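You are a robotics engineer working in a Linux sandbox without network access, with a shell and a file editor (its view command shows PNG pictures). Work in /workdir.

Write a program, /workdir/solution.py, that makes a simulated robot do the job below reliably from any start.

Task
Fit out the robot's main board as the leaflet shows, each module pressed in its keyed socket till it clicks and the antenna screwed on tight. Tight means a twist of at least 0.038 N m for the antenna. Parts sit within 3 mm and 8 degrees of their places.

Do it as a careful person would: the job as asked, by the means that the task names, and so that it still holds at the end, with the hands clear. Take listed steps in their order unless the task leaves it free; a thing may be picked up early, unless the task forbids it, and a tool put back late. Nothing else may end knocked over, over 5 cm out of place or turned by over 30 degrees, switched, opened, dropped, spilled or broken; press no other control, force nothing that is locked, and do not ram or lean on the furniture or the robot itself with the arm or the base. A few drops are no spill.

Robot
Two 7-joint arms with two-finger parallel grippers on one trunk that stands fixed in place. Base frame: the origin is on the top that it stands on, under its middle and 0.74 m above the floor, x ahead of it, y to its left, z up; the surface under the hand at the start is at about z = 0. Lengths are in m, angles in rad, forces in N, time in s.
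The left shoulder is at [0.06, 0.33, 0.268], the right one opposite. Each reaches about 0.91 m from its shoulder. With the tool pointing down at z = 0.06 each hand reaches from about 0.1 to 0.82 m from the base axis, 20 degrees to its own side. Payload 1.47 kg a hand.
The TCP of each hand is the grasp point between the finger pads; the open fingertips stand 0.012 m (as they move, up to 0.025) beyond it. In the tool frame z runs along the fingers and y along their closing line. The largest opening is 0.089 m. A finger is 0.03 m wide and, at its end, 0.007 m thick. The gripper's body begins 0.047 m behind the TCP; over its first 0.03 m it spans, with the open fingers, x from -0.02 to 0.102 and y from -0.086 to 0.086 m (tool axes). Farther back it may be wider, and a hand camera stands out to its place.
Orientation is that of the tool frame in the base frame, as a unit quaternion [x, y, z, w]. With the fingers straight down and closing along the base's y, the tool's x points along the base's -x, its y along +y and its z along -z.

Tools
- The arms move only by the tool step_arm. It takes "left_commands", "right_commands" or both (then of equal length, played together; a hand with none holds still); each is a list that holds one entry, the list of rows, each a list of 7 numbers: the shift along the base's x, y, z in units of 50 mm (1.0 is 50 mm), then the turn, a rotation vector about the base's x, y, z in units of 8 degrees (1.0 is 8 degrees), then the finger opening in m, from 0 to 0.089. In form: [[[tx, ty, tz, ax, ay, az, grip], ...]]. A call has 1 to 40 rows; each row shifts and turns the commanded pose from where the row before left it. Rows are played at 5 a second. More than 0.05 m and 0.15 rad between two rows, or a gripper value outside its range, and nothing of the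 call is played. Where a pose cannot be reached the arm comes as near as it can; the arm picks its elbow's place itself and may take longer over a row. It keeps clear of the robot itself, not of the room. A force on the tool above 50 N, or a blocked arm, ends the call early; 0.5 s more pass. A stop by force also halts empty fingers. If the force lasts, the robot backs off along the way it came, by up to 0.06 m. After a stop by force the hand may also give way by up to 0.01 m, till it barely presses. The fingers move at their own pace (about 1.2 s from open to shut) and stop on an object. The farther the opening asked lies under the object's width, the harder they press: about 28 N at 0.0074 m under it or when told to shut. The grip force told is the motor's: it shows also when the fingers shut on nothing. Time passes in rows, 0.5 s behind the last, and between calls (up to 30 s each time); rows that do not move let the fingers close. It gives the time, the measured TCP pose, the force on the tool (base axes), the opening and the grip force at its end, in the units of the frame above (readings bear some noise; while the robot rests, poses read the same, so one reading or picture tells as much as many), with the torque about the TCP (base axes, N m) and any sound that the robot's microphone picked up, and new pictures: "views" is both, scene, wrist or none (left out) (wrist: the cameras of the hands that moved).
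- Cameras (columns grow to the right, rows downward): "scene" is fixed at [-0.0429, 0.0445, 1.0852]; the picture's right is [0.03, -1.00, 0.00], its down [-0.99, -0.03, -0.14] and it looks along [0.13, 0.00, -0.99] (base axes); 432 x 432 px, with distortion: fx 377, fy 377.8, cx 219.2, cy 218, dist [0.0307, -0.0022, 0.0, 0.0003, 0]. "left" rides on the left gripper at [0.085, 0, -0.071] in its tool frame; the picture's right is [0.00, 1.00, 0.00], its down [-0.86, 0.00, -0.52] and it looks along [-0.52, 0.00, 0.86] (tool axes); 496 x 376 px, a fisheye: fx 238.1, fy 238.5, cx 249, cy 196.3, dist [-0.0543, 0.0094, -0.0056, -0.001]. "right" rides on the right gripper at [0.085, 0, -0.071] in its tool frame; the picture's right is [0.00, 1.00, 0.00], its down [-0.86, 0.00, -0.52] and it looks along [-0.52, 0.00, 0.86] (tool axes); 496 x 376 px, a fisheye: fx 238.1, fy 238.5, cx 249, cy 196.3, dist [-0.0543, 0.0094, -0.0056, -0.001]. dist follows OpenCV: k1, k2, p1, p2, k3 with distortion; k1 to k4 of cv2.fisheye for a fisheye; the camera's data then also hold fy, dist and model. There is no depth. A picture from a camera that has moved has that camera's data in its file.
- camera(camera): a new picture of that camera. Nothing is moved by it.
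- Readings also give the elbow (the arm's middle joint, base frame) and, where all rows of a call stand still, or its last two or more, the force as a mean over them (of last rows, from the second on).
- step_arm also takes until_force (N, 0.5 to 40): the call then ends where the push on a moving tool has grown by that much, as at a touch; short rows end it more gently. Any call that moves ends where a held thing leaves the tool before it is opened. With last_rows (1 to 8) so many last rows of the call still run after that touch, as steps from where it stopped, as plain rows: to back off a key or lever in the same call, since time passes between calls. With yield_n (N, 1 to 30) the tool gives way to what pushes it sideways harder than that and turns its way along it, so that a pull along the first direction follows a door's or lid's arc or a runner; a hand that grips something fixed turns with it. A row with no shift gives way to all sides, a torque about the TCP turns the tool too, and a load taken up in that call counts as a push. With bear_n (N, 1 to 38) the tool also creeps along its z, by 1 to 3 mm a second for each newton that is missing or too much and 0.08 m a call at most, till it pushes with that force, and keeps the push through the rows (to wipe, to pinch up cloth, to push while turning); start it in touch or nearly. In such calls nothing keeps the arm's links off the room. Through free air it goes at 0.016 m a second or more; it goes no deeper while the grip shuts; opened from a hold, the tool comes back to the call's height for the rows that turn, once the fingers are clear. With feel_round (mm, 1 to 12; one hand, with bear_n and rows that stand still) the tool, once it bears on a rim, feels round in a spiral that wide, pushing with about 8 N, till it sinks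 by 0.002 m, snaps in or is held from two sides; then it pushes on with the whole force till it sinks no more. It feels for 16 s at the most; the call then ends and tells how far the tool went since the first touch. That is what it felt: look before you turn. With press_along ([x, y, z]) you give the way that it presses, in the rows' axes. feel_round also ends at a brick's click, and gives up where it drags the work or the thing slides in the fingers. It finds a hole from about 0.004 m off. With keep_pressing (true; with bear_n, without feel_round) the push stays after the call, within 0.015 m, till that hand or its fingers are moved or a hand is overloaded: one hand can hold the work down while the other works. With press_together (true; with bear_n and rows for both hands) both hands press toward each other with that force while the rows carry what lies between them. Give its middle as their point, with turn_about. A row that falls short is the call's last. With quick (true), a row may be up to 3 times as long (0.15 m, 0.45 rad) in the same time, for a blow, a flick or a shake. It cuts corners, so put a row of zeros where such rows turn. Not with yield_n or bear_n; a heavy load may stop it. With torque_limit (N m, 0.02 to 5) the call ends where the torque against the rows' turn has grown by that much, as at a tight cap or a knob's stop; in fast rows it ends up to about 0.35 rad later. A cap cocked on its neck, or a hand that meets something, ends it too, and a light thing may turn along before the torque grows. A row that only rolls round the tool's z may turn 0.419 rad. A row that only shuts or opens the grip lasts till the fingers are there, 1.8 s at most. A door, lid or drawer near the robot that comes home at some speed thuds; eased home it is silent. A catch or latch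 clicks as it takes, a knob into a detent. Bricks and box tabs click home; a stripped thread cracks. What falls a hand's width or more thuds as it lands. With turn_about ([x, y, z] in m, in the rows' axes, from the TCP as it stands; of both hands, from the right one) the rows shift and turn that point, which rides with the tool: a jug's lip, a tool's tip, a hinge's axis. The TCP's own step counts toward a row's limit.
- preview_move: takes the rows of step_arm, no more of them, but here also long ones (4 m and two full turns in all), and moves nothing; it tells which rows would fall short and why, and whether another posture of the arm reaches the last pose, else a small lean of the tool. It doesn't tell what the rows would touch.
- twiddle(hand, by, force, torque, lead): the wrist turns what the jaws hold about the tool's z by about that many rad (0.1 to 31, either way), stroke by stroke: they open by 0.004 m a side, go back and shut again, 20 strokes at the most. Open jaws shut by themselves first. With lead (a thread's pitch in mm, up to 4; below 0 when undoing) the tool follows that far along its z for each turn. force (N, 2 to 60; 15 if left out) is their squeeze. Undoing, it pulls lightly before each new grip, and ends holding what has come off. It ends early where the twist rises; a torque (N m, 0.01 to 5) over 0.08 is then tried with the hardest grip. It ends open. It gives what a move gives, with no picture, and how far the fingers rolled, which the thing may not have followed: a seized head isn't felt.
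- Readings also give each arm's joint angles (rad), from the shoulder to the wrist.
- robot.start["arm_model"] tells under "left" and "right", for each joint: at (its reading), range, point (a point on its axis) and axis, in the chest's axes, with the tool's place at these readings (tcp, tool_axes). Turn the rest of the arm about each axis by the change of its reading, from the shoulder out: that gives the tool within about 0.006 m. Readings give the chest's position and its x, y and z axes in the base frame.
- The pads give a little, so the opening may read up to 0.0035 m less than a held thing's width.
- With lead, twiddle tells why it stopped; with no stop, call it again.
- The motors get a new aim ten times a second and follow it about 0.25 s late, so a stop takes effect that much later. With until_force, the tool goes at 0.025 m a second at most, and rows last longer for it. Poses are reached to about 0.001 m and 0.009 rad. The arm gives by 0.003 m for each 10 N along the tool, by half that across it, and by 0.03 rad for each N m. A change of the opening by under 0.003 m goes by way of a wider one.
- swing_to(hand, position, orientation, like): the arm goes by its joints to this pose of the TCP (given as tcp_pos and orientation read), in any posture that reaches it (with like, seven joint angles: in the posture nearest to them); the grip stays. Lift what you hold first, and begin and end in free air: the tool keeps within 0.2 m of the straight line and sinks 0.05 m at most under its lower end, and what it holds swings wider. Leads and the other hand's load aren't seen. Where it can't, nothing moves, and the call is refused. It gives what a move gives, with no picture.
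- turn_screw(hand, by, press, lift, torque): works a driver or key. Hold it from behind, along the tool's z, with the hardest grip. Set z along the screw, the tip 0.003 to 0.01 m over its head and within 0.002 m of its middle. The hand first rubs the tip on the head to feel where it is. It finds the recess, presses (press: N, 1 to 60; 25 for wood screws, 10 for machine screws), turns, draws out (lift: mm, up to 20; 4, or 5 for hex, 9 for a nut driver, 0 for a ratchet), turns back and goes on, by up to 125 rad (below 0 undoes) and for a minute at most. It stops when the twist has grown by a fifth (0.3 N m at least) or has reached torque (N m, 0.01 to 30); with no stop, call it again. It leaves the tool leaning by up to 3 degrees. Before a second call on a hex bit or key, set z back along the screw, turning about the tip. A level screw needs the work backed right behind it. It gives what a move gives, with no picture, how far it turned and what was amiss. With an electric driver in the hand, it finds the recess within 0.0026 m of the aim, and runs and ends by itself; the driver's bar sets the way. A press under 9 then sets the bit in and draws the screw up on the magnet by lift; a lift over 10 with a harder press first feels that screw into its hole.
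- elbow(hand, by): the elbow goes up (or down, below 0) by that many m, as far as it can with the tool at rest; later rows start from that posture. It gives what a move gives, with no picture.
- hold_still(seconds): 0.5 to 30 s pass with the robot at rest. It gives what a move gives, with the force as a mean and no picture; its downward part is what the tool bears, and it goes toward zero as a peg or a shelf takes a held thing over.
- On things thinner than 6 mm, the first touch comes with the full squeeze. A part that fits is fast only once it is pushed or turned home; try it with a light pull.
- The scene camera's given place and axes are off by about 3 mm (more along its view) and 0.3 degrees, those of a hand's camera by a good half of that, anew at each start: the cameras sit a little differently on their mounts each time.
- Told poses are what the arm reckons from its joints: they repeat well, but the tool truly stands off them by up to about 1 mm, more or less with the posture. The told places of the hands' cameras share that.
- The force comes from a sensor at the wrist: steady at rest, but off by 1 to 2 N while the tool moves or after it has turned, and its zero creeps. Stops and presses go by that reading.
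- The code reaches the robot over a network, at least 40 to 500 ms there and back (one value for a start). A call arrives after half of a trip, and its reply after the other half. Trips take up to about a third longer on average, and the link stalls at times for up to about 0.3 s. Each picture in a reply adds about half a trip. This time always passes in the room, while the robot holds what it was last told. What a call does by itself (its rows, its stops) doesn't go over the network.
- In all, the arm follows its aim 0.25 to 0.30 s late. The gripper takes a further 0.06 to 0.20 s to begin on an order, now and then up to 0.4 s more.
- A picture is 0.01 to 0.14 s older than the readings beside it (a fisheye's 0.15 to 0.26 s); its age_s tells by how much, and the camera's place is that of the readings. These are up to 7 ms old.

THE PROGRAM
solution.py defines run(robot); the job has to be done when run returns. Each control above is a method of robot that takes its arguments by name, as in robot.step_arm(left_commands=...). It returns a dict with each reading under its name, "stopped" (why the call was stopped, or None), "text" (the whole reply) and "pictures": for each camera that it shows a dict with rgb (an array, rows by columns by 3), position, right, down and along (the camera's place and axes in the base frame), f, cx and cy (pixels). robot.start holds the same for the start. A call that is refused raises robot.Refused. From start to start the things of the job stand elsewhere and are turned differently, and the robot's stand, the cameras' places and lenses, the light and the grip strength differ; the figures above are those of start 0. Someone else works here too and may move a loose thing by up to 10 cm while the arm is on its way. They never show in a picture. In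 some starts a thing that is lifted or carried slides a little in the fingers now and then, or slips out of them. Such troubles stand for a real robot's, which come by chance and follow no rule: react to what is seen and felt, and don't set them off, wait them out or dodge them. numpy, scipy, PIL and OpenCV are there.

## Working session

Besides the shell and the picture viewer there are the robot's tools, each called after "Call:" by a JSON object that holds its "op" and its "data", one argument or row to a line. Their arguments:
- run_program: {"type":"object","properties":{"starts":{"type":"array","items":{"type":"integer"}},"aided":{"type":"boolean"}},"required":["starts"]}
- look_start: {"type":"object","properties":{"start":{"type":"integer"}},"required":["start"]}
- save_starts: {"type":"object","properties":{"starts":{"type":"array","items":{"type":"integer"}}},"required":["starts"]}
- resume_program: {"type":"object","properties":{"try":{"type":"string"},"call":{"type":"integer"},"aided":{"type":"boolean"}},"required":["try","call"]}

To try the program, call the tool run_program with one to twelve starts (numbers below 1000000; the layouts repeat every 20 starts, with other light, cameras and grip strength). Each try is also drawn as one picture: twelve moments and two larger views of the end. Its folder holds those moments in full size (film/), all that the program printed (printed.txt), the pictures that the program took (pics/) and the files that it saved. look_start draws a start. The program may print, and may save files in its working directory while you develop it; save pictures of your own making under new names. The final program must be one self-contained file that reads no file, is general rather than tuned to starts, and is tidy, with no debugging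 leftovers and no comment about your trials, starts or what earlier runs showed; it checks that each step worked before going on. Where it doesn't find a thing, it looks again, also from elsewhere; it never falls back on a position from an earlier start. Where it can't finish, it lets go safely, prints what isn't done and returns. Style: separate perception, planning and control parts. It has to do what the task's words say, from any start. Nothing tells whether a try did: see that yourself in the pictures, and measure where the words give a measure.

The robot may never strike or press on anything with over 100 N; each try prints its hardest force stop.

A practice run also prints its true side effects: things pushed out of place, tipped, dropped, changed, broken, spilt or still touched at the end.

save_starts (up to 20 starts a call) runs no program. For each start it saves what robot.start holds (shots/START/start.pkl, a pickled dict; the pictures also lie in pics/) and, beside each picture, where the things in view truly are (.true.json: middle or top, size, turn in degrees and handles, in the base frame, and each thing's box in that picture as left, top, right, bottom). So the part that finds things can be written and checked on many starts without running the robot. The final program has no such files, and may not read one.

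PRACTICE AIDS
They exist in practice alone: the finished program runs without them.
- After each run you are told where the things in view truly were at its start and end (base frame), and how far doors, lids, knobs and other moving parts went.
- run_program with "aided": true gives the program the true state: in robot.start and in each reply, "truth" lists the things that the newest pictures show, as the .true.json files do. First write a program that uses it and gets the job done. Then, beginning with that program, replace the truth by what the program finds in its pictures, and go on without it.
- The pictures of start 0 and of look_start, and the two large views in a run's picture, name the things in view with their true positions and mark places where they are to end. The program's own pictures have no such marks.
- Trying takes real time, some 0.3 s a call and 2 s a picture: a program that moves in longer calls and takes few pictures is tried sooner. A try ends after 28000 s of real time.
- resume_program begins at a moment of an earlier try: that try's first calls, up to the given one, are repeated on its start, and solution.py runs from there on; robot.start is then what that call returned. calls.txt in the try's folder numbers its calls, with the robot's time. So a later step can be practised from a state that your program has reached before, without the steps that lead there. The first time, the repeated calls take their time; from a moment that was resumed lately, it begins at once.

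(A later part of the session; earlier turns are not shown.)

```bash
cd /workdir; cat src/57_push_planning.py; cat src/80_handler.py
```

```text
# ======================================================================================
# Planning: pushing a part out of a place where the fingers cannot get round it
# ======================================================================================

SHUT, AMPLE_ROOM = 1 * MM, 30 * MM
SHUT_FINGERS = Obstacles([Block.between((-13, -7, -35), (13, 7, -2.5)).placed(Pose(p=Z * fingertip(SHUT)))])


@dataclass(eq=False)
class Push:
    """The shut fingers come down behind a part and go `stroke` ahead, which moves the part by `shift`."""
    arm: Kinematics
    access: Access
    stroke: np.ndarray
    shift: np.ndarray


class PushPlanner:
    """Plans a straight push that leaves a part with more room round it."""

    def __init__(self, world, part):
        self.world, self.part = world, part
        self.skin = part.pose(part.kind.shape.skin(2 * MM)[0])
        self.floor, self.top = self.skin[:, 2].min(), self.skin[:, 2].max()
        self.others, self.own_blocks = Obstacles(world.blocks([part])), Obstacles(part.blocks)

    def shifts(self):
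        """Yield (cost, shift) for the ways along which the part can slide to a roomier place."""
        part, body = self.part, self.part.kind.body
        walls = Obstacles(block for block in self.others.blocks if block.top > self.floor + 3 * MM)
        room = body.clearance(walls, part.pose, AMPLE_ROOM)
        for heading in self.world.bench.yaw + np.arange(0, 360, 15) * DEG:
            best = room
            for shift in np.arange(5, 140, 5)[:, None] * MM * (rotation(Z * heading) @ X):
                gap = body.clearance(walls, part.pose.shifted(shift), AMPLE_ROOM)
                if gap < min(room, MM) - 1.5 * MM or self.world.inside(part.middle + shift) < 0.08:
                    break
                if gap > best + 4 * MM:
                    best = gap
                    yield norm(shift) / 0.1 + (AMPLE_ROOM - gap) / 0.01, shift

    def stances(self, way):
        """Yield (cost, tool pose) with the fingertips in the part's middle. Flat on, upright and low is best."""
        across, centre = np.cross(Z, way), self.part.pose(self.part.kind.centre_of_mass)
        tips = np.c_[rectangle(2 * PAD_HALF_WIDTH, SHUT + 14 * MM), [fingertip(SHUT)] * 4]
        for quarter, lean in itertools.product(range(4), (0 * way, way, -way, -across)):
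            R = tool_rotation(math.atan2(way[1], way[0]) + quarter * math.pi / 2, lean * 20 * DEG)
            for aside, share in itertools.product(np.arange(-8, 9, 2) * MM, (0.0, 0.15, 0.3, 0.45, 0.6)):
                place = centre + aside * across - R[:, 2] * fingertip(SHUT)
                place[2] = self.floor + 2 * MM + share * (self.top - self.floor) - (tips @ R[2]).min()
                yield 0.8 * (quarter % 2 == 0) + 0.4 * norm(lean) + abs(aside) / 0.015 + 3 * share, Pose(R, place)

    def push_from(self, tool, shift):
        """Draw a stance back till the hand is clear of the part: (cost, Push)."""
        hand, way = hand_body(SHUT), unit(shift)
        if not hand.clears(self.others, tool, PLANNED_GAP):
            return math.inf, None
        poses = [tool.shifted(-way * back) for back in np.arange(0.07, -0.001, -0.002)]
        touch = next((pose for pose in poses if SHUT_FINGERS.distances(pose.inverse(self.skin)).min() < 0), None)
        start = next((pose for pose in poses[::-1] if hand.clears(self.own_blocks, pose, 2 * MM)), None)
        if not touch or not start:
            return math.inf, None
        access = Access(start, SHUT, Z * max(0.025, self.top - self.floor + 0.01))
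        stroke = touch.p - start.p + shift
        path = [start.shifted(share * leg) for leg in (stroke, access.way_out) for share in np.linspace(0, 1, 12)]
        if not all(hand.clears(self.others, pose, PLANNED_GAP) for pose in path):
            return math.inf, None
        strains = {arm: max(arm.strain(pose, self.world.obstacles(arm, [self.part])) for pose in path[::11])
                   for arm in self.world.arms}
        arm = min(strains, key=strains.get)
        return strains[arm], Push(arm, access, stroke, shift)

    def pushes(self):
        """Yield pushes, best first."""
        def complete(shift):
            return cheapest(cheapest_first(self.stances(unit(shift)), lambda tool: self.push_from(tool, shift), 0.5))

        yield from (push for _, push in cheapest_first(self.shifts(), complete, slack=0.5))
# ======================================================================================
# Control: handling the parts
# ======================================================================================

FAST, EASY, GENTLE = 5 * MM, 1.5 * MM, 0.6 * MM
TIGHTENING, THREAD_PITCH, LEAST_TURNS = 0.06, 0.7, 2


class Handler:
    """Picks parts up, puts them down, presses them home and screws the antenna on."""

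    def __init__(self, rig, scout):
        self.rig, self.scout, self.world = rig, scout, rig.world
        self.turns = 0.0

    def sight(self, arm, part):
        """Check in the newest picture that a loose part is still there, and take its pose from it.
        A seated part goes with the board."""
        if part.seat is not None:
            part.pose = track_place(self.world, self.world.seat_pose(part.kind, part.seat), [arm.view])
            return
        pose = track_part(self.world, part, arm.view)
        gone = shows_gone(self.world, replace(part, pose=pose), arm.view, [part])
        trace('sight', part.kind.name, gone, offset(part.pose, pose, part.kind.shape), compare(part.kind, pose)) #DEV
        if gone or not near(part.kind, pose, part.pose, 3.5 * MM, 5 * DEG):
            part.suspect = True
            raise Setback(f'the {part.kind.name} is not as it was seen before')
        part.pose = pose

    def sight_held(self, arm):
        """Take from the newest picture how the part sits in the fingers. Returns whether it sits as before."""
        part, grasp = arm.held.part, arm.held.grasp
        before, fit = part.pose, track_held(self.world, part, arm.view, grasp.grip)
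        part.pose, arm.held.grasp = fit.pose, Grasp(fit.pose.inverse @ arm.tool, grasp.grip)
        trace('sight_held', part.kind.name, 'q %.1f' % fit.quality, compare(part.kind, fit.pose)) #DEV
        return near(part.kind, fit.pose, before, 2 * MM, 3 * DEG)

    def reach_in(self, arm, part, tool, way_out):
        """From just outside, bring the fingers to a pose in the frame of a resting part."""
        self.sight(arm, part)
        if self.scout.notice(arm.view, part):
            raise Setback('something nearby has moved')
        goal, way = part.pose @ tool, unit(way_out)
        try:
            for _ in range(2):
                distance = max(0.0, (arm.tool.p - goal.p) @ way)
                legs = [(goal.shifted(way * min(left, distance)), pace)
                        for left, pace in ((distance, FAST), (4 * MM, FAST), (0.0, EASY))]
                if not arm.creep(legs, 7, look=True) or norm(arm.tool.p - goal.p) < 1.2 * MM:
                    return self.sight(arm, part)
            raise Blocked(f'the fingers met something on their way to the {part.kind.name}')
        except Setback:
            arm.slide(way_out)
            raise

    def pick(self, part, pick):
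        """Take hold of a part and lift it. Returns False if there is no route to it."""
        arm, grip, way_out = self.rig.arm_with(pick.arm), pick.grasp.grip, pick.access.way_out
        trace('PICK', part.kind.name, arm.name, 'moves', pick.moves, 'axis', grip.axis, 'tilt %.0f' % (tilt_of(pick.access.tool) / DEG), 'opening', pick.access.opening, 'tcp', pick.access.tool.p) #DEV
        if not self.rig.approach(arm, pick.access):
            return False
        self.reach_in(arm, part, pick.grasp.tool, way_out)
        if grip.thin and part.pose.R[2, 2] < 0.5:
            arm.creep([(arm.tool.shifted(-Z * 5 * MM), GENTLE)], 2)
        arm.set_opening(0.0)
        part.views = []
        if not -4 * MM < arm.width - grip.width < 2 * MM:
            part.suspect, width = True, arm.width
            arm.set_opening(pick.access.opening)
            arm.slide(way_out)
            raise Blocked(f'the fingers shut to {width / MM:.0f} mm on the {part.kind.name}, not as planned')
        arm.held, part.misses = Hold(part, pick, squeezed(Grasp(part.pose.inverse @ arm.tool, grip))), []
        arm.slide(way_out, look=True)
        self.sight_held(arm)
        return True

    def push_along(self, part, push):
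        """Push a part with the shut fingers. Returns False if there is no route to it."""
        arm, access = self.rig.arm_with(push.arm), push.access
        trace('PUSH', part.kind.name, arm.name, 'from', access.tool.p, 'tilt %.0f' % (tilt_of(access.tool) / DEG), 'stroke', push.stroke, 'shift', push.shift) #DEV
        if not (self.rig.admits(push.arm, access) and self.rig.approach(arm, access)):
            return False
        self.reach_in(arm, part, part.pose.inverse @ access.tool, access.way_out)
        end, way = arm.tool.shifted(push.stroke), unit(push.stroke)
        arm.creep([(end, FAST)], 7)
        part.pose = part.pose.shifted(way * max(0.0, (push.shift + arm.tool.p - end.p) @ way))
        part.views, part.doubt, part.suspect = [], 2 * MM, True
        arm.slide(-way * 4 * MM)
        arm.slide(access.way_out)
        return True

    def release(self, arm, access):
        """Open the fingers, draw back and take a picture."""
        arm.held = None
        arm.set_opening(access.opening)
        arm.slide(access.way_out, look=True)

    def bring(self, arm, drop):
        """Carry the held part to just short of a drop. Returns False if there is no route."""
        trace('DROP', arm.held.part.kind.name, 'seat', drop.seat, 'tilt %.0f' % (tilt_of(drop.access.tool) / DEG), 'part tilt %.0f' % (angle_between(drop.pose.R[:, 2], Z) / DEG), drop.pose.p) #DEV
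        if not self.rig.approach(arm, drop.access):
            return False
        if not self.sight_held(arm):
            raise Setback(f'the {arm.held.part.kind.name} has slid in the fingers')
        return True

    def lower(self, arm, pose, brisk, beyond, force):
        """Lower the held part toward a pose till it touches. Returns how far above the pose it then is."""
        goal = pose @ arm.held.grasp.tool
        height = arm.tool.p[2] - goal.p[2]
        legs = [(goal.shifted(Z * min(height, above)), pace)
                for above, pace in ((height, FAST), (brisk + 3 * MM, FAST), (brisk, EASY), (-beyond, GENTLE))]
        arm.creep(legs, force)
        return arm.tool.p[2] - goal.p[2]

    def put_down(self, arm, drop):
        """Set the held part on the mat. At an early touch another spot is tried once."""
        part = arm.held.part
        for _ in range(3):
            height = self.lower(arm, drop.pose, 2 * MM, 10 * MM, 2.5)
            trace('put down at height %.1f' % (height / MM), truth_of(arm)) #DEV
            if height < 3 * MM:
                break
        if height > 7.5 * MM and not arm.held.doubtful:
            arm.held.doubtful = True
            self.world.hazards.append(Block(drop.pose, (0.03, 0.03, height + 0.01)))
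            arm.slide(drop.access.way_out)
            raise Setback(f'something is in the way where the {part.kind.name} was to be put down')
        self.release(arm, drop.access)
        part.pose, part.doubt, part.suspect = drop.pose, 2 * MM, True
        trace('after release', compare(part.kind, part.pose)) #DEV

    def let_go(self, arm):
        """With nowhere to bring the held part, set it down on whatever is below."""
        part = arm.held.part
        part.misses.append(arm.held.pick)
        arm.creep([(arm.tool.shifted(-Z * part.pose(part.kind.hull)[:, 2].min()), FAST)], 3)
        self.release(arm, Access(arm.tool, arm.width + 8 * MM, 0.05 * Z))
        part.doubt, part.suspect = 2 * MM, True

    def push_home(self, arm, seat, spiral):
        """Feel the held part into its socket and press. Returns whether it has clicked."""
        clicks = arm.clicks
        self.lower(arm, seat, PLUG_LENGTH + 1.5 * MM, MM, 3)
        if arm.clicks == clicks:
            arm.feel(20, spiral)
        for force in (20, 32):
            trace('pressed', (seat.inverse @ arm.held.part.pose).p / MM, arm.clicks > clicks, truth_of(arm)) if force == 20 or arm.clicks == clicks else None #DEV
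            if arm.clicks == clicks and (seat.inverse @ arm.held.part.pose).p[2] < 3 * MM:
                arm.push(force)
        return arm.clicks > clicks

    def find_post(self, arm, seat):
        """Touch the post's top with the antenna's rim. With both at one height, a picture tells how far
        apart they are. Returns the antenna's seat."""
        self.lower(arm, seat.shifted(Z * PLUG_LENGTH + arm.tool.R[:, 1] * 3.5 * MM), 3.5 * MM, 4 * MM, 2)
        arm.look()
        self.sight_held(arm)
        trace('touched post at', (seat.inverse @ arm.held.part.pose).p / MM) #DEV
        seat = seat.shifted(Z * (arm.held.part.pose.p[2] - PLUG_LENGTH - seat.p[2]))
        seat = track_post(self.world, seat, arm.view)
        arm.slide(Z * 3 * MM)
        return seat

    def set_on_post(self, arm, seat, spiral):
        """Bring the held antenna onto its post, where it sits above its thread. Returns whether it is on.
        Once on, it must not be lifted: it would pull the radio module out."""
        seat = self.find_post(arm, seat)
        caught = self.lower(arm, seat, PLUG_LENGTH + 1.5 * MM, 0.0, 2) > 3 * MM and arm.feel(5, spiral - 1)
        off = arm.held.part.pose.p - seat.p
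        trace('antenna', off / MM, truth_of(arm)) #DEV
        return off[2] < (8 if caught else 4) * MM and norm(off[:2]) < 5.5 * MM

    def seat(self, arm, drop):
        """Put the held part into its seat, and check that it is there."""
        part = arm.held.part
        insert = self.set_on_post if part.kind is ANTENNA else self.push_home
        for spiral in (3, 4, 5):
            if insert(arm, track_place(self.world, drop.pose, [arm.view]), spiral):
                break
            arm.slide(drop.access.way_out, look=True)
            if not self.sight_held(arm):
                raise Setback(f'the {part.kind.name} has slid in the fingers')
        else:
            part.failures += 1
            arm.held.doubtful = True
            raise Setback(f'the {part.kind.name} does not go into its socket')
        self.release(arm, drop.access)
        part.pose, part.doubt = drop.pose.shifted(Z * 2 * MM * (part.kind is ANTENNA)), 0.5 * MM
        if not self.sits(part):
            part.suspect = True
            raise Setback(f'the {part.kind.name} is not in its place')
        part.seat = drop.seat

    def sits(self, part):
        """Whether a part is where it should be on the board: by the newest picture, or else by two more."""
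        return (shows_seated(self.world, part, [self.rig.at_hand.view])
                or shows_seated(self.world, part, self.scout.views_around(part.middle, CLOSE, 2)))

    def screw(self, arm, turns):
        """Turn the antenna between the fingers. Returns whether the twist rose to TIGHTENING."""
        reply = arm.read(arm.robot.twiddle(hand=arm.name, by=2 * math.pi * turns, force=15, torque=TIGHTENING,
                                           lead=math.copysign(THREAD_PITCH, turns)))
        rolled = re.search(r'fingers rolled: -?([\d.]+)', reply['text'])
        self.turns += math.copysign(float(rolled[1]) / (2 * math.pi), turns) if rolled else 0.0
        return 'rose to the torque' in reply['text']

    def tighten(self, antenna):
        """Screw the antenna down till it holds the full twist twice running. Binding early, it is eased back."""
        at_hand = self.rig.at_hand and self.rig.at_hand.kinematics
        antenna.pose = seat = self.world.seat_pose(ANTENNA, antenna.seat)
        for kinematics, grasp, access in plan_screwing(self.world, antenna, at_hand):
            arm = self.rig.arm_with(kinematics)
            if self.rig.approach(arm, access):
                break
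        else:
            raise Setback('no hand can get at the antenna')
        self.reach_in(arm, antenna, grasp.tool, access.way_out)
        stops = 0
        for _ in range(8):
            stops = stops + 1 if self.screw(arm, 1) else 0
            if stops == 2 and self.turns > LEAST_TURNS:
                break
            if stops == 2:
                self.screw(arm, -0.5)
                stops = 0
        arm.set_opening(access.opening)
        arm.follow([arm.kinematics.line(arm.tool, Pose(access.tool.R, arm.tool.p), arm.joints)])
        arm.slide(access.way_out, look=True)
        antenna.pose = seat
        if not self.sits(antenna):
            antenna.seat, antenna.suspect, self.turns = None, True, 0.0
            raise Setback('the antenna is not in its place')
        if stops < 2:
            raise Setback('the antenna has not come tight')
```

```bash
cd /workdir; cat src/90_job.py src/78_scout.py
```

```text
# ======================================================================================
# Control: the job
# ======================================================================================

ROUNDS_PER_PART = 60


class Job:
    """Works through the leaflet. Each round looks at how things stand, and does the next thing."""

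    def __init__(self, robot):
        self.rig = Rig(robot)
        self.world = self.rig.world
        self.scout = Scout(self.rig)
        self.handler = Handler(self.rig, self.scout)
        self.surveyed = self.tight = False
        self.searches = 0

    @property
    def step(self):
        """The first kind of part of which not all are in their seats."""
        return next((kind for kind in STEPS if self.world.free_seats(kind)), None)

    @property
    def holder(self):
        return next((arm for arm in self.rig.arms if arm.held), None)

    def planner(self, part):
        return Planner(self.world, part, self.rig.at_hand and self.rig.at_hand.kinematics)

    def do(self):
        rounds, seated = 0, len(self.world.seated())
        while not self.tight:
            if len(self.world.seated()) > seated:
                rounds, seated = 0, len(self.world.seated())
            if rounds == ROUNDS_PER_PART:
                raise GiveUp('too many tries at the same step')
            rounds += 1
            checkpoint(self) #DEV
            try:
                self.advance()
            except (Setback, self.rig.arms[0].robot.Refused) as setback:
                print(f'Setback: {setback}.')
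                trace('SETBACK', setback) #DEV
                self.recover()

    def advance(self):
        world = self.world
        suspects = [part for part in world.loose() if part.suspect]
        if not world.leaflet or not world.bench:
            self.scout.find_furniture()
        elif not self.surveyed:
            self.scout.survey()
            self.surveyed = True
            if world.missing():
                self.scout.search(thorough=False)
            trace('survey', [kind.name for kind in world.missing()], *['\n     %s %s' % (p.kind.name, compare(p.kind, p.pose)) for p in world.parts]) #DEV
        elif self.holder:
            self.deliver(self.holder)
        elif suspects:
            self.scout.examine(suspects[0])
        elif self.scout.trails:
            self.scout.search(thorough=False)
        elif not self.step:
            self.handler.tighten(next(part for part in world.parts if part.kind is ANTENNA))
            self.tight = True
        elif world.loose(self.step):
            self.fetch(self.step)
        else:
            self.search_again()

    def search_again(self):
        """A part that is due is missing. Search widely; the second time, doubt all that was found before."""
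        self.searches += 1
        if self.searches > 3:
            raise GiveUp(f'no {self.step.name} was found')
        if self.searches > 1:
            self.world.parts = [part for part in self.world.parts if part.seat is not None or part.kind is ANTENNA]
            self.world.hazards = []
            self.scout.survey()
        self.scout.search(thorough=True)

    def fetch(self, kind):
        """Pick up a part of that kind, or else move a neighbour out of its way."""
        hand = (self.rig.at_hand or self.rig.arms[0]).tool.p
        parts = sorted(self.world.loose(kind), key=lambda part: (
            part.failures, not part.views or part.doubt > MM, part.pose.R[2, 2] < 0.9, norm(part.middle - hand)))
        part = parts[0]
        if not self.know(part):
            return
        if not self.pick(part, (1, 2, 3, 4)):
            part.failures, part.misses = part.failures + 1, []
            if all(other.failures for other in parts):
                self.make_room(part)

    def know(self, part):
        """See to it that a part's pose is known well. Returns False if something else needs looking at first."""
        if (part.doubt > 0.5 * MM or not part.views) and not self.scout.examine(part):
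            return False
        self.scout.sharpen_neighbours(part)
        return not any(other.suspect for other in self.world.loose())

    def pick(self, part, move_counts):
        """Try the best ways to pick a part up. Returns whether one had a route."""
        for pick in itertools.islice(self.planner(part).plans(move_counts, self.rig.admits), 8):
            try:
                if self.handler.pick(part, pick):
                    return True
            except Blocked:
                part.misses.append(pick)
                raise
        return False

    def make_room(self, part):
        """Move away what lies near a part or near its seat, or else the part itself, if need be by a push."""
        places = np.array([part.middle] + [seat.p for _, seat in self.planner(part).seats()])
        distances = {other: np.linalg.norm(places - other.middle, axis=1).min()
                     for other in self.world.loose() if other is not part}
        for other in sorted((other for other in distances if distances[other] < 0.11), key=distances.get) + [part]:
            if not self.know(other) or self.pick(other, (2, 3, 0) if other is not part else (0,)):
                return
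        if any(self.handler.push_along(part, push)
               for push in itertools.islice(PushPlanner(self.world, part).pushes(), 5)):
            return
        part.suspect = True
        raise Setback(f'there is no way to take hold of the {part.kind.name}')

    def deliver(self, arm):
        """Bring the held part to its seat if its turn has come and it is held fit for that; else put it down."""
        part = arm.held.part
        planner = self.planner(part)
        due = part.kind is self.step and not arm.held.doubtful
        for moves in (1, 2, 3, 4, 0)[not due:]:
            planner.effort = 0
            for drop in itertools.islice(planner.drops(arm.kinematics, arm.held.grasp, moves, LEAST_GAP), 4):
                if self.handler.bring(arm, drop):
                    (self.handler.put_down if drop.seat is None else self.handler.seat)(arm, drop)
                    if part.seat is not None:
                        print(f'The {part.kind.name} is in its place.')
                    return
        arm.held.dead_ends += 1
        if arm.held.dead_ends > 1:
            self.handler.let_go(arm)
        raise Setback(f'there is nowhere to bring the {part.kind.name}')

    def recover(self):
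        """After a setback: a part that has left the fingers has to be looked for."""
        arm = self.holder
        if arm and arm.empty:
            self.scout.lose(arm.held.part, arm.tool.p)
            arm.held, arm.opening = None, 0.01

    def wind_up(self):
        """Let go safely, take the hands out of the way and tell what is left undone."""
        for attempt in range(4):
            try:
                if self.holder:
                    self.holder.held.doubtful = True
                    (self.deliver if attempt < 2 else self.handler.let_go)(self.holder)
                for arm in self.rig.arms:
                    self.rig.park(arm)
                break
            except (Setback, self.rig.arms[0].robot.Refused):
                self.recover()
        undone = [f'{len(self.world.free_seats(kind))} x {kind.name}' for kind in STEPS if self.world.free_seats(kind)]
        undone += ['tightening the antenna'] * (not self.tight)
        print(f"Not done: {', '.join(undone)}." if undone else 'The main board is fitted out.')


def run(robot):
    job = Job(robot)
    try:
        job.do()
    except GiveUp as reason:
        print(f'Giving up: {reason}.')
    except Exception as error:
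        traceback.print_exc() #DEV
        if isinstance(error, TimeoutError): raise #DEV
        print(f'Giving up after an error: {error!r}.')
    job.wind_up()
# ======================================================================================
# Control: looking for things
# ======================================================================================

CLOSE, MIDDLING, WIDE, HIGH = 0.12, 0.18, 0.26, 0.42
SURE_LEAD, MOST_CLUTTER = 350, 0.2


class Scout:
    """Takes the pictures that the world is built from, and keeps it up to date."""

    def __init__(self, rig):
        self.rig, self.world = rig, rig.world
        self.trails = []

    def views_of_places(self, places, distance, earlier=()):
        views = [self.rig.look_at(np.asarray(place, float), distance, earlier) for place in places]
        return [view for view in views if view]

    def views_around(self, spot, distance, count):
        views = []
        for _ in range(count):
            views += self.views_of_places([spot], distance, views)
        return views

    def find_furniture(self):
        """Find the bench and the leaflet from high up."""
        world, (left, right) = self.world, self.rig.arms
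        self.rig.rise()
        views = [left.view, right.view]
        for x in (0.35, 0.5, 0.2):
            views += filter(None, [self.rig.look_at(np.array([x, y, 0]), HIGH, arms=[arm])
                                   for y, arm in ((-0.2, right), (0.0, right), (0.2, left))])
            world.bench = world.bench or find_bench(world, views)
            world.leaflet = world.leaflet or find_leaflet(world, views)
            if world.bench and world.leaflet:
                world.parts.append(Part(ANTENNA, world.bench @ Pose(p=ANTENNA_PIN)))
                return
        raise GiveUp('the main board and the leaflet were not found')

    def sweep(self, lengths, widths, distance):
        """Pictures along the bench, in its frame, beginning on the side of the arm that is out."""
        places = [self.world.bench(np.array([x, y, 0])) for i, x in enumerate(lengths) for y in widths[::(-1) ** i]]
        free = COARSE_MAP[Obstacles(self.world.robot_blocks()).distances(COARSE_MAP).min(axis=0) > 0.06]
        places = [free[np.argmin(np.linalg.norm(free - place, axis=1))] for place in places]
        hand = (self.rig.at_hand or self.rig.arms[0]).tool.p
        return self.views_of_places(places[::1 if norm(places[0] - hand) < norm(places[-1] - hand) else -1], distance)

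    def survey(self):
        """Look over the bench and all round it."""
        views = self.sweep((-0.34, -0.12, 0.12, 0.34), (-0.15, 0.15), WIDE)
        self.world.table = find_table(self.world, views)
        self.take_in(views)
        self.world.bench = track_bench(self.world, views_of(self.world.bench.p, views, 4), self.world.bench.p, 0.12)

    def take_in(self, views):
        """Find missing parts in the views, and look closer at what else stands out in them."""
        leads = find_parts(self.world, views)
        if self.world.missing():
            leads = find_parts(self.world, views)
        for spot in leads[:5]:
            if self.world.missing() and Obstacles(self.world.part_blocks()).distances(spot).min() > 0.006:
                find_parts(self.world, self.views_around(spot, 0.15, 3))

    def search(self, thorough):
        """Look for missing parts: where they were last, then round the bench, then farther out."""
        while self.trails and self.world.missing():
            self.take_in(self.views_around(self.trails.pop(), MIDDLING + 0.03, 3))
        self.trails = []
        sweeps = [((-0.42, -0.22, 0.0, 0.22, 0.42), (-0.22, 0.0, 0.2), WIDE - 0.03),
                  ((-0.6, -0.45, -0.3, -0.15, 0.0, 0.15, 0.3, 0.45, 0.6), (-0.32, -0.12, 0.1, 0.3), MIDDLING)]
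        for sweep in sweeps[:1 + thorough]:
            if self.world.missing():
                views = self.sweep(*sweep)
                self.world.table = find_table(self.world, views)
                self.take_in(views)

    def lose(self, part, last_seen=None):
        self.world.parts.remove(part)
        self.trails.append((part.middle if last_seen is None else last_seen) * (1, 1, 0) + 0.015 * Z)

    def notice(self, view, but=None):
        """Mark the loose parts that a view shows to be gone from their places. Returns whether there are any."""
        for part in self.world.loose():
            if part is not but and part.false_alarms < 2 and norm(part.middle - view.camera.p) < 0.3:
                part.suspect |= shows_gone(self.world, part, view)
        return any(part.suspect for part in self.world.loose() if part is not but)

    def examine(self, part):
        """Look at a part from several sides till its pose is beyond doubt. If it is gone, it is given up as lost."""
        world, views, misses, before = self.world, [], 0, part.middle
        for _ in range(6):
            view = self.rig.look_at(part.middle, CLOSE, views, part)
            if view is None:
                break
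            views.append(view)
            if len(views) < 2:
                continue
            fit, part.lead = fit_part(world, part.kind, part.middle, views[-3:], [part], part.pose)
            gone = [shows_gone(world, replace(part, pose=fit.pose), view, [part]) for view in views[-3:]]
            trace('examine', part.kind.name, 'q %.1f lead %.0f' % (fit.quality, part.lead), gone, compare(part.kind, fit.pose)) #DEV
            snapshot('examine', world, part, views, fit) #DEV
            if fit.quality < GOOD_FIT or any(gone):
                misses, views = misses + 1, views[-1:]
                if misses == 2:
                    self.lose(part)
                    return False
                continue
            part.pose, part.views, part.doubt = fit.pose, views[-3:], 0.5 * MM
            if part.lead > SURE_LEAD or part.kind is ANTENNA:
                break
        if not self.stands_out(part):
            self.lose(part)
            world.hazards += part.blocks
            return False
        part.false_alarms += part.suspect and norm(part.middle - before) < 3 * MM
        part.suspect = False
        for view in views[-2:]:
            self.notice(view, part)
        return True

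    def stands_out(self, part):
        """Whether what was taken for a part is a thing of its own, and not a corner of something larger."""
        if clutter(self.world, part, part.views) > MOST_CLUTTER:
            find_parts(self.world, part.views)
        return clutter(self.world, part, part.views) <= MOST_CLUTTER

    def sharpen_neighbours(self, part):
        """The close views of a part also tell better where its neighbours are."""
        for other in self.world.loose():
            if other.doubt > MM and not other.suspect and norm(other.middle - part.middle) < 0.09:
                views = views_of(other.middle, part.views, 3, self.world.things([other]))
                if len(views) > 1:
                    fit, _ = fit_part(self.world, other.kind, other.middle, views, [other], other.pose)
                    if fit.quality > GOOD_FIT + 0.5:
                        other.pose, other.doubt = fit.pose, 0.8 * MM
```

```bash
cd /workdir; cat src/55_grasp_planning.py
```

```text
# ======================================================================================
# Planning: how to take hold of a part, and where to bring it
# ======================================================================================

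LEAST_GAP, PLANNED_GAP, AMPLE_GAP = 0.4 * MM, 1.2 * MM, 6 * MM
LEAST_BITE = 3.2 * MM
FINGER_PLAYS = (7 * MM, 4.5 * MM, 2.5 * MM)
STEEPEST, STEEPEST_SEATING = 61 * DEG, 36 * DEG
SHOULDER_BERTH, FINGER_BERTH = 0.045, 0.032
MOST_EFFORT = 40000
TABLE_TOP = Obstacles([TABLE_BLOCK])


@dataclass(eq=False)
class Grasp:
    """The tool's pose in a part's frame, and the faces that it squeezes."""
    tool: Pose
    grip: Grip


@dataclass(eq=False)
class Access:
    """Where the hand takes or leaves a part, how wide it opens there, and its straight way out."""
    tool: Pose
    opening: float
    way_out: np.ndarray

    @property
    def outside(self):
        return self.tool.shifted(self.way_out)


@dataclass(eq=False)
class Pick:
    arm: Kinematics
    grasp: Grasp
    access: Access
    moves: int


@dataclass(eq=False)
class Drop:
    """Where a held part is to go: into a seat, or else onto the mat."""
    pose: Pose
    access: Access
    seat: int | None = None


def cheapest_first(candidates, complete, slack=0.0):
    """Yield (cost, result) by rising cost. Candidates are (cost so far, item); `complete` gives the rest."""
    done = []
    for count, (bound, item) in enumerate(sorted(candidates, key=lambda candidate: candidate[0])):
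        while done and done[0][0] <= bound + slack:
            yield heapq.heappop(done)[::2]
        extra, result = complete(item)
        if extra < math.inf:
            heapq.heappush(done, (bound + extra, count, result))
    yield from (entry[::2] for entry in sorted(done))


def cheapest(options):
    return next(options, (math.inf, None))


def gap_cost(gap):
    return 1.2 * MM / np.clip(gap, 0.1 * MM, AMPLE_GAP) - 0.2


def tilt_of(tool):
    return angle_between(tool.R[:, 2], -Z)


def tool_turns(grip):
    """The tool's rotations in the part's frame that close along the grip's axis."""
    closing, a, b = np.roll(rotation(Z * grip.turn), -grip.axis, axis=1).T
    for angle, y in itertools.product(np.arange(0, 360, 5) * DEG, (closing, -closing)):
        z = math.cos(angle) * a + math.sin(angle) * b
        yield np.array([np.cross(y, z), y, z]).T


@functools.lru_cache(maxsize=None)
def stages(kind):
    """The ways to put a part down, in groups: those from which it takes one move to seat it, two, and so on."""
    def linked(downs, goals, grips):
        return [down for down in downs if any(
            angle_between(down, goal) < 105 * DEG and max(abs(down @ grip.closing), abs(goal @ grip.closing)) < 0.3
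            for goal in goals for grip in grips)]

    left = [down for down in kind.rests[1:] if kind.rests_firmly(down)]
    groups = [[-Z] if kind.stands else linked(left, [-Z], [grip for grip in kind.grips if grip.seats])]
    while groups[-1]:
        left = [down for down in left if all(down is not other for other in groups[-1])]
        groups.append(linked(left, groups[-1], [grip for grip in kind.grips if grip.tips]))
    return groups[:-1]


def holds(grip, R, poses, seating, shoulders):
    """(cost, place of the TCP) for a tool turned by R, with its fingertips above z = 0 in all poses."""
    x, y, z = (grip.face @ R).T
    tips, middles = (grid.ravel() for grid in np.meshgrid(z.min() + np.arange(4, 24, 1.25) * MM,
                                                          x.mean() + np.arange(-20, 21, 2) * MM))
    inward = np.minimum(PAD_HALF_WIDTH - np.abs(x - middles[:, None]), tips[:, None] - z)
    bite, touching = inward.max(axis=1), inward > 0
    share = touching / np.maximum(touching.sum(axis=1, keepdims=True), 1)
    centre = share @ grip.face
    span = np.sqrt(np.maximum(share @ (grip.face ** 2).sum(axis=1) - (centre ** 2).sum(axis=1), 0))
    fingertips = np.c_[middles, np.full(len(tips), y[0]), tips] @ R.T
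    corners = rectangle(2 * PAD_HALF_WIDTH, grip.width + 14 * MM) @ R[:, :2].T
    gaps = np.array([pose(fingertips)[:, 2] + (corners @ pose.R[2]).min() for pose in poses])
    berth = np.min([shoulders.distances(poses[0](fingertips + corner)) for corner in corners], axis=(0, 1))
    costs = (8 * MM / np.clip(bite, MM, 14 * MM) + 3 * MM / np.clip(span, MM, 7 * MM) + gap_cost(gaps).sum(axis=0)
             + np.abs(centre @ R[:, 0] - middles) / (40 * MM) + np.maximum(0, FINGER_BERTH - berth) / (3 * MM)
             + seating * np.linalg.norm(centre[:, :2], axis=1) / (5 * MM))
    usable = (bite > LEAST_BITE * (1 + seating / 2) - grip.thin * PLANNED_GAP) & (gaps.min(axis=0) > PLANNED_GAP)
    return zip(costs[usable], (fingertips - R[:, 2] * fingertip(grip.width))[usable])


def crowding(world, tool, opening):
    """A cost for a hand that comes so near to a shoulder that the robot may refuse to go there."""
    return (SHOULDER_BERTH - hand_body(opening).clearance(world.shoulders, tool, SHOULDER_BERTH)) / 0.02


def squeezed(grasp):
    """The grasp as it ends up once the pads have shut: the part is centred and lies flat on them."""
    grip, part = grasp.grip, grasp.tool.inverse
    centre, axis = part(grip.face.mean(axis=0)), part.R @ grip.closing
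    return Grasp(part.turned(swing(axis, Y * np.sign(axis[1])), centre).shifted(-Y * centre[1]).inverse, grip)


class Planner:
    """Plans the handling of one part. A move is one pick and one drop; the last drop seats it."""

    def __init__(self, world, part, at_hand=None):
        self.world, self.part, self.kind, self.at_hand = world, part, part.kind, at_hand
        self.obstacles = {arm: world.obstacles(arm, [part]) for arm in world.arms}
        self.own_blocks = Obstacles(part.kind.blocks)
        self.effort = 0

    def rests_for(self, moves):
        """How to put the part down if it is to be seated in that many moves, this one included."""
        groups = stages(self.kind)
        return groups[min(moves - 2, len(groups) - 1)] if moves else self.kind.rests

    def access(self, arm, pose, grasp, least=PLANNED_GAP):
        """The best way for the hand in to the part at a pose, and out with it: (cost, Access)."""
        kind, obstacles, tool, width = self.kind, self.obstacles[arm], pose @ grasp.tool, grasp.grip.width
        gap = hand_body(width).clearance(obstacles, tool, AMPLE_GAP, least)
        if gap < least:
            return math.inf, None
        tips = tool([(x, 0, fingertip(width)) for x in (-PAD_HALF_WIDTH, PAD_HALF_WIDTH)])
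        rubbing = min(kind.body.clearance(obstacles, pose), MM) - 1.5 * MM

        def complete(choice):
            opening, way = choice
            length = max(0.02, (pose(kind.hull) @ way).max() - (tips @ way).min() + 0.008)
            open_gap = gap
            for shift in np.linspace(0, length, 4)[:, None] * way:
                open_gap = hand_body(opening).clearance(obstacles, tool.shifted(shift), open_gap, least)
                if open_gap < least or not kind.body.clears(obstacles, pose.shifted(shift / 2), rubbing):
                    return math.inf, None
            access = Access(tool, opening, length * way)
            return gap_cost(open_gap) + crowding(self.world, access.outside, opening), access

        ways = [(0.0, unit(Z - tool.R[:, 1] * tool.R[2, 1]))] + [(0.2, -tool.R[:, 2])] * (tilt_of(tool) > 12 * DEG)
        return cheapest(cheapest_first([(cost + 2.5 * MM / play - 0.35, (width + 2 * play, way))
                                        for play in FINGER_PLAYS for cost, way in ways], complete))

    def picks(self, pose, moves, tries=6, wanted=None):
        """Yield picks of the part at a pose after which it can be seated in so many moves, best first."""
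        goals = ([Pose(p=-Z * (PLUG_LENGTH if self.kind is not ANTENNA else MM))] if moves == 1
                 else [self.kind.resting(down, 0, 0, 0) for down in self.rests_for(moves)])
        candidates = []
        for grip, goal in itertools.product(self.kind.grips, goals):
            if moves == 1 and not grip.seats or not grip.tips and pose.R[2] @ goal.R[2] < 0.9:
                continue
            for R in tool_turns(grip):
                tilts = np.arccos(np.clip([-pose.R[2] @ R[:, 2], -goal.R[2] @ R[:, 2]], -1, 1))
                if tilts[0] < STEEPEST and tilts[1] < (STEEPEST_SEATING - 5 * DEG if moves == 1 else STEEPEST):
                    cost = (0.8 * (tilts ** 2).sum() + (moves == 1) * 5 * tilts[1]
                            + 0.3 * (not grip.seats) + 3 * (not grip.tips))
                    candidates += [(cost + 0.3 * (arm is not self.at_hand), (arm, grip, R, goal))
                                   for arm in self.world.arms]
        options = cheapest_first(candidates, lambda choice: self.best_hold(pose, moves, *choice), slack=1.6)
        for pick in itertools.islice(filter(wanted, (pick for _, pick in options)), tries):
            if next(self.drops(pick.arm, pick.grasp, moves), None):
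                yield pick

    def best_hold(self, pose, moves, arm, grip, R, goal):
        """With the tool turned by R in the part's frame: (cost, Pick)."""
        obstacles, middle = self.obstacles[arm], Pose(R, grip.face.mean(axis=0) - 0.025 * R[:, 2])
        strain = arm.strain(pose @ middle, obstacles) if self.effort < MOST_EFFORT else math.inf
        seats = []
        if moves == 1 and strain < math.inf:
            strains = [(arm.strain(seat @ middle, obstacles), seat) for _, seat in self.seats()]
            seats = [seat for cost, seat in sorted(strains, key=lambda pair: pair[0]) if cost < math.inf]
            strain += min(cost for cost, _ in strains)
        self.effort += 5
        if strain == math.inf:
            return math.inf, None
        hand, ajar = hand_body(grip.width), hand_body(grip.width + 5 * MM)
        floor = Obstacles([TABLE_BLOCK.placed(goal.inverse)])

        def complete(place):
            self.effort += 1
            grasp = Grasp(Pose(R, place), grip)
            if not (ajar.clears(self.own_blocks, grasp.tool, 1.4 * MM) and hand.clears(floor, grasp.tool, PLANNED_GAP)):
                return math.inf, None
            cost, access = self.access(arm, pose, grasp)
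            if not access:
                return math.inf, None
            cost = max(0.0, cost - gap_cost(hand.clearance(TABLE_TOP, access.tool)))
            if seats:
                self.effort += 2
                costs = (self.access(arm, seat, grasp)[0] for seat in seats)
                cost += next((cost for cost in costs if cost < math.inf), math.inf)
            return cost, Pick(arm, grasp, access, moves)

        places = holds(grip, R, (pose, goal), moves == 1, self.world.shoulders)
        slack = 0.25 + crowding(self.world, pose @ middle, grip.width)
        cost, pick = cheapest(cheapest_first(places, complete, slack))
        return cost + strain, pick

    def seats(self):
        """The fuse between two neighbours goes in first, while the hand can still lean over the socket beside it."""
        free = self.world.free_seats(self.kind)[:1 if self.kind is FUSE else None]
        return [(seat, self.world.seat_pose(self.kind, seat) @ twin) for seat in free for twin in self.kind.twins]

    def drop_at(self, arm, grasp, gap, pose, seat=None):
        """(cost, Drop) for bringing the held part to a pose."""
        self.effort += 5
        obstacles, tool = self.obstacles[arm], pose @ grasp.tool
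        strain = arm.strain(tool, obstacles)
        cost, access = self.access(arm, pose, grasp, gap) if strain < math.inf else (math.inf, None)
        if not access:
            return math.inf, None
        return cost + max(strain, arm.strain(access.outside, obstacles)), Drop(pose, access, seat)

    def drops(self, arm, grasp, moves, gap=PLANNED_GAP):
        """Yield drops of the held part after which it can be seated in time, best first.
        With 0 moves, any drop will do that brings it somewhere else."""
        if moves == 1:
            if grasp.grip.seats and tilt_of(grasp.tool) < STEEPEST_SEATING:
                options = cheapest_first([(0.0, choice) for choice in self.seats()],
                                         lambda choice: self.drop_at(arm, grasp, gap, choice[1], choice[0]))
                yield from (drop for _, drop in options)
            return
        tried = []

        def fresh(pose):
            """Each spot gets three tries, with the part turned differently."""
            there = [other for other in tried if norm(other.p - pose.p) < 0.045]
            return len(there) < 3 and all(other.angle_to(pose) > 50 * DEG for other in there)

        def complete(pose):
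            return self.drop_at(arm, grasp, gap, pose) if fresh(pose) else (math.inf, None)

        for _, drop in cheapest_first(self.layings(arm, grasp, moves, gap), complete, slack=0.5):
            if fresh(drop.pose) and self.effort < MOST_EFFORT:
                tried.append(drop.pose)
                if not moves or next(self.picks(drop.pose, moves - 1, tries=2), None):
                    yield drop

    def layings(self, arm, grasp, moves, gap):
        """Yield (cost, pose) for the ways to lay the held part on the mat. A weak grip is not to go far."""
        here = self.part.middle * (1, 1, 0)
        for down in self.rests_for(moves):
            tool = self.kind.resting(down, 0, 0, 0) @ grasp.tool
            if tilt_of(tool) > STEEPEST + 5 * DEG or not hand_body(grasp.grip.width).clears(TABLE_TOP, tool, gap):
                continue
            wobble = 0.0 if moves or self.kind.rests_firmly(down) else 2.0
            for (cost, spot), yaw in itertools.product(self.spots(arm, moves == 2), np.arange(0, 360, 30) * DEG):
                pose = self.kind.resting(down, *spot[:2], yaw)
                way = 0.0 if grasp.grip.tips else 10 * norm(spot - here) + pose.angle_to(self.part.pose)
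                if moves or norm(spot - here) > 0.05:
                    yield cost + wobble + way + tilt_of(tool), pose

    @functools.lru_cache(maxsize=8)
    def spots(self, arm, for_seating):
        """(cost, place) of roomy spots on the mat, within easy reach of this arm and of one that can seat the part."""
        places = COARSE_MAP + 0.005 * Z
        room = np.minimum(Obstacles(self.world.blocks([self.part])[1:]).distances(places).min(axis=0),
                          self.world.inside(places) - 0.06)
        stretch = {other: np.maximum(0, np.abs(other.radius(places) - 0.45) - 0.1) / 0.12 for other in self.world.arms}
        seaters = [other for other in self.world.arms if not for_seating
                   or any(abs(other.radius(seat.p) - 0.46) < 0.25 for _, seat in self.seats())]
        worst = np.maximum(stretch[arm], np.min([stretch[other] for other in seaters or [arm]], axis=0))
        headroom = Obstacles(self.world.furniture()).distances(places + 0.08 * Z).min(axis=0)
        costs = (0.1 / np.clip(room, 0.001, 0.09) + 0.3 / np.clip(headroom, 0.001, 0.2) + 1.5 * worst ** 2
                 + np.linalg.norm(places - self.part.middle, axis=1))
        usable, chosen = (room > self.kind.shape.reach + 0.012) & (worst < 1.3), []
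        while usable.any() and len(chosen) < 8:
            best = np.flatnonzero(usable)[np.argmin(costs[usable])]
            chosen.append((costs[best], places[best]))
            usable &= np.linalg.norm(places - places[best], axis=1) > 0.06
        return chosen

    def plans(self, move_counts, admits):
        """Yield ways to begin, each unlike those before it and those that missed, for each count of moves in turn."""
        offered = list(self.part.misses)

        def wanted(pick):
            self.effort += 100
            return all(pick.arm is not other.arm or pick.access.tool.angle_to(other.access.tool) > 20 * DEG
                       for other in offered) and admits(pick.arm, pick.access)

        for moves in move_counts:
            self.effort = 0
            for pick in self.picks(self.part.pose, moves, 12 if moves == 1 else 5, wanted):
                offered.append(pick)
                yield pick


def plan_screwing(world, antenna, at_hand):
    """Yield (arm, grasp, access) for holding the antenna's nut from straight above, best first."""
    grip, options = ANTENNA.grips[0], []
    for arm, yaw in itertools.product(world.arms, np.arange(0, 360, 30) * DEG):
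        obstacles = world.obstacles(arm, [antenna])
        tool = Pose(tool_rotation(yaw), antenna.pose.p + Z * (4 * MM + fingertip(grip.width)))
        grasp = Grasp(antenna.pose.inverse @ tool, grip)
        cost = arm.strain(tool, obstacles) + abs(wrap(yaw - arm.azimuth(tool.p) - math.pi)) + (arm is not at_hand)
        if cost < math.inf and hand_body(grip.width + 0.01).clears(obstacles, tool, PLANNED_GAP):
            options.append((cost, arm, grasp, Access(tool, grip.width + 0.012, 0.06 * Z)))
    for _, *option in sorted(options, key=lambda option: option[0]):
        yield option
```

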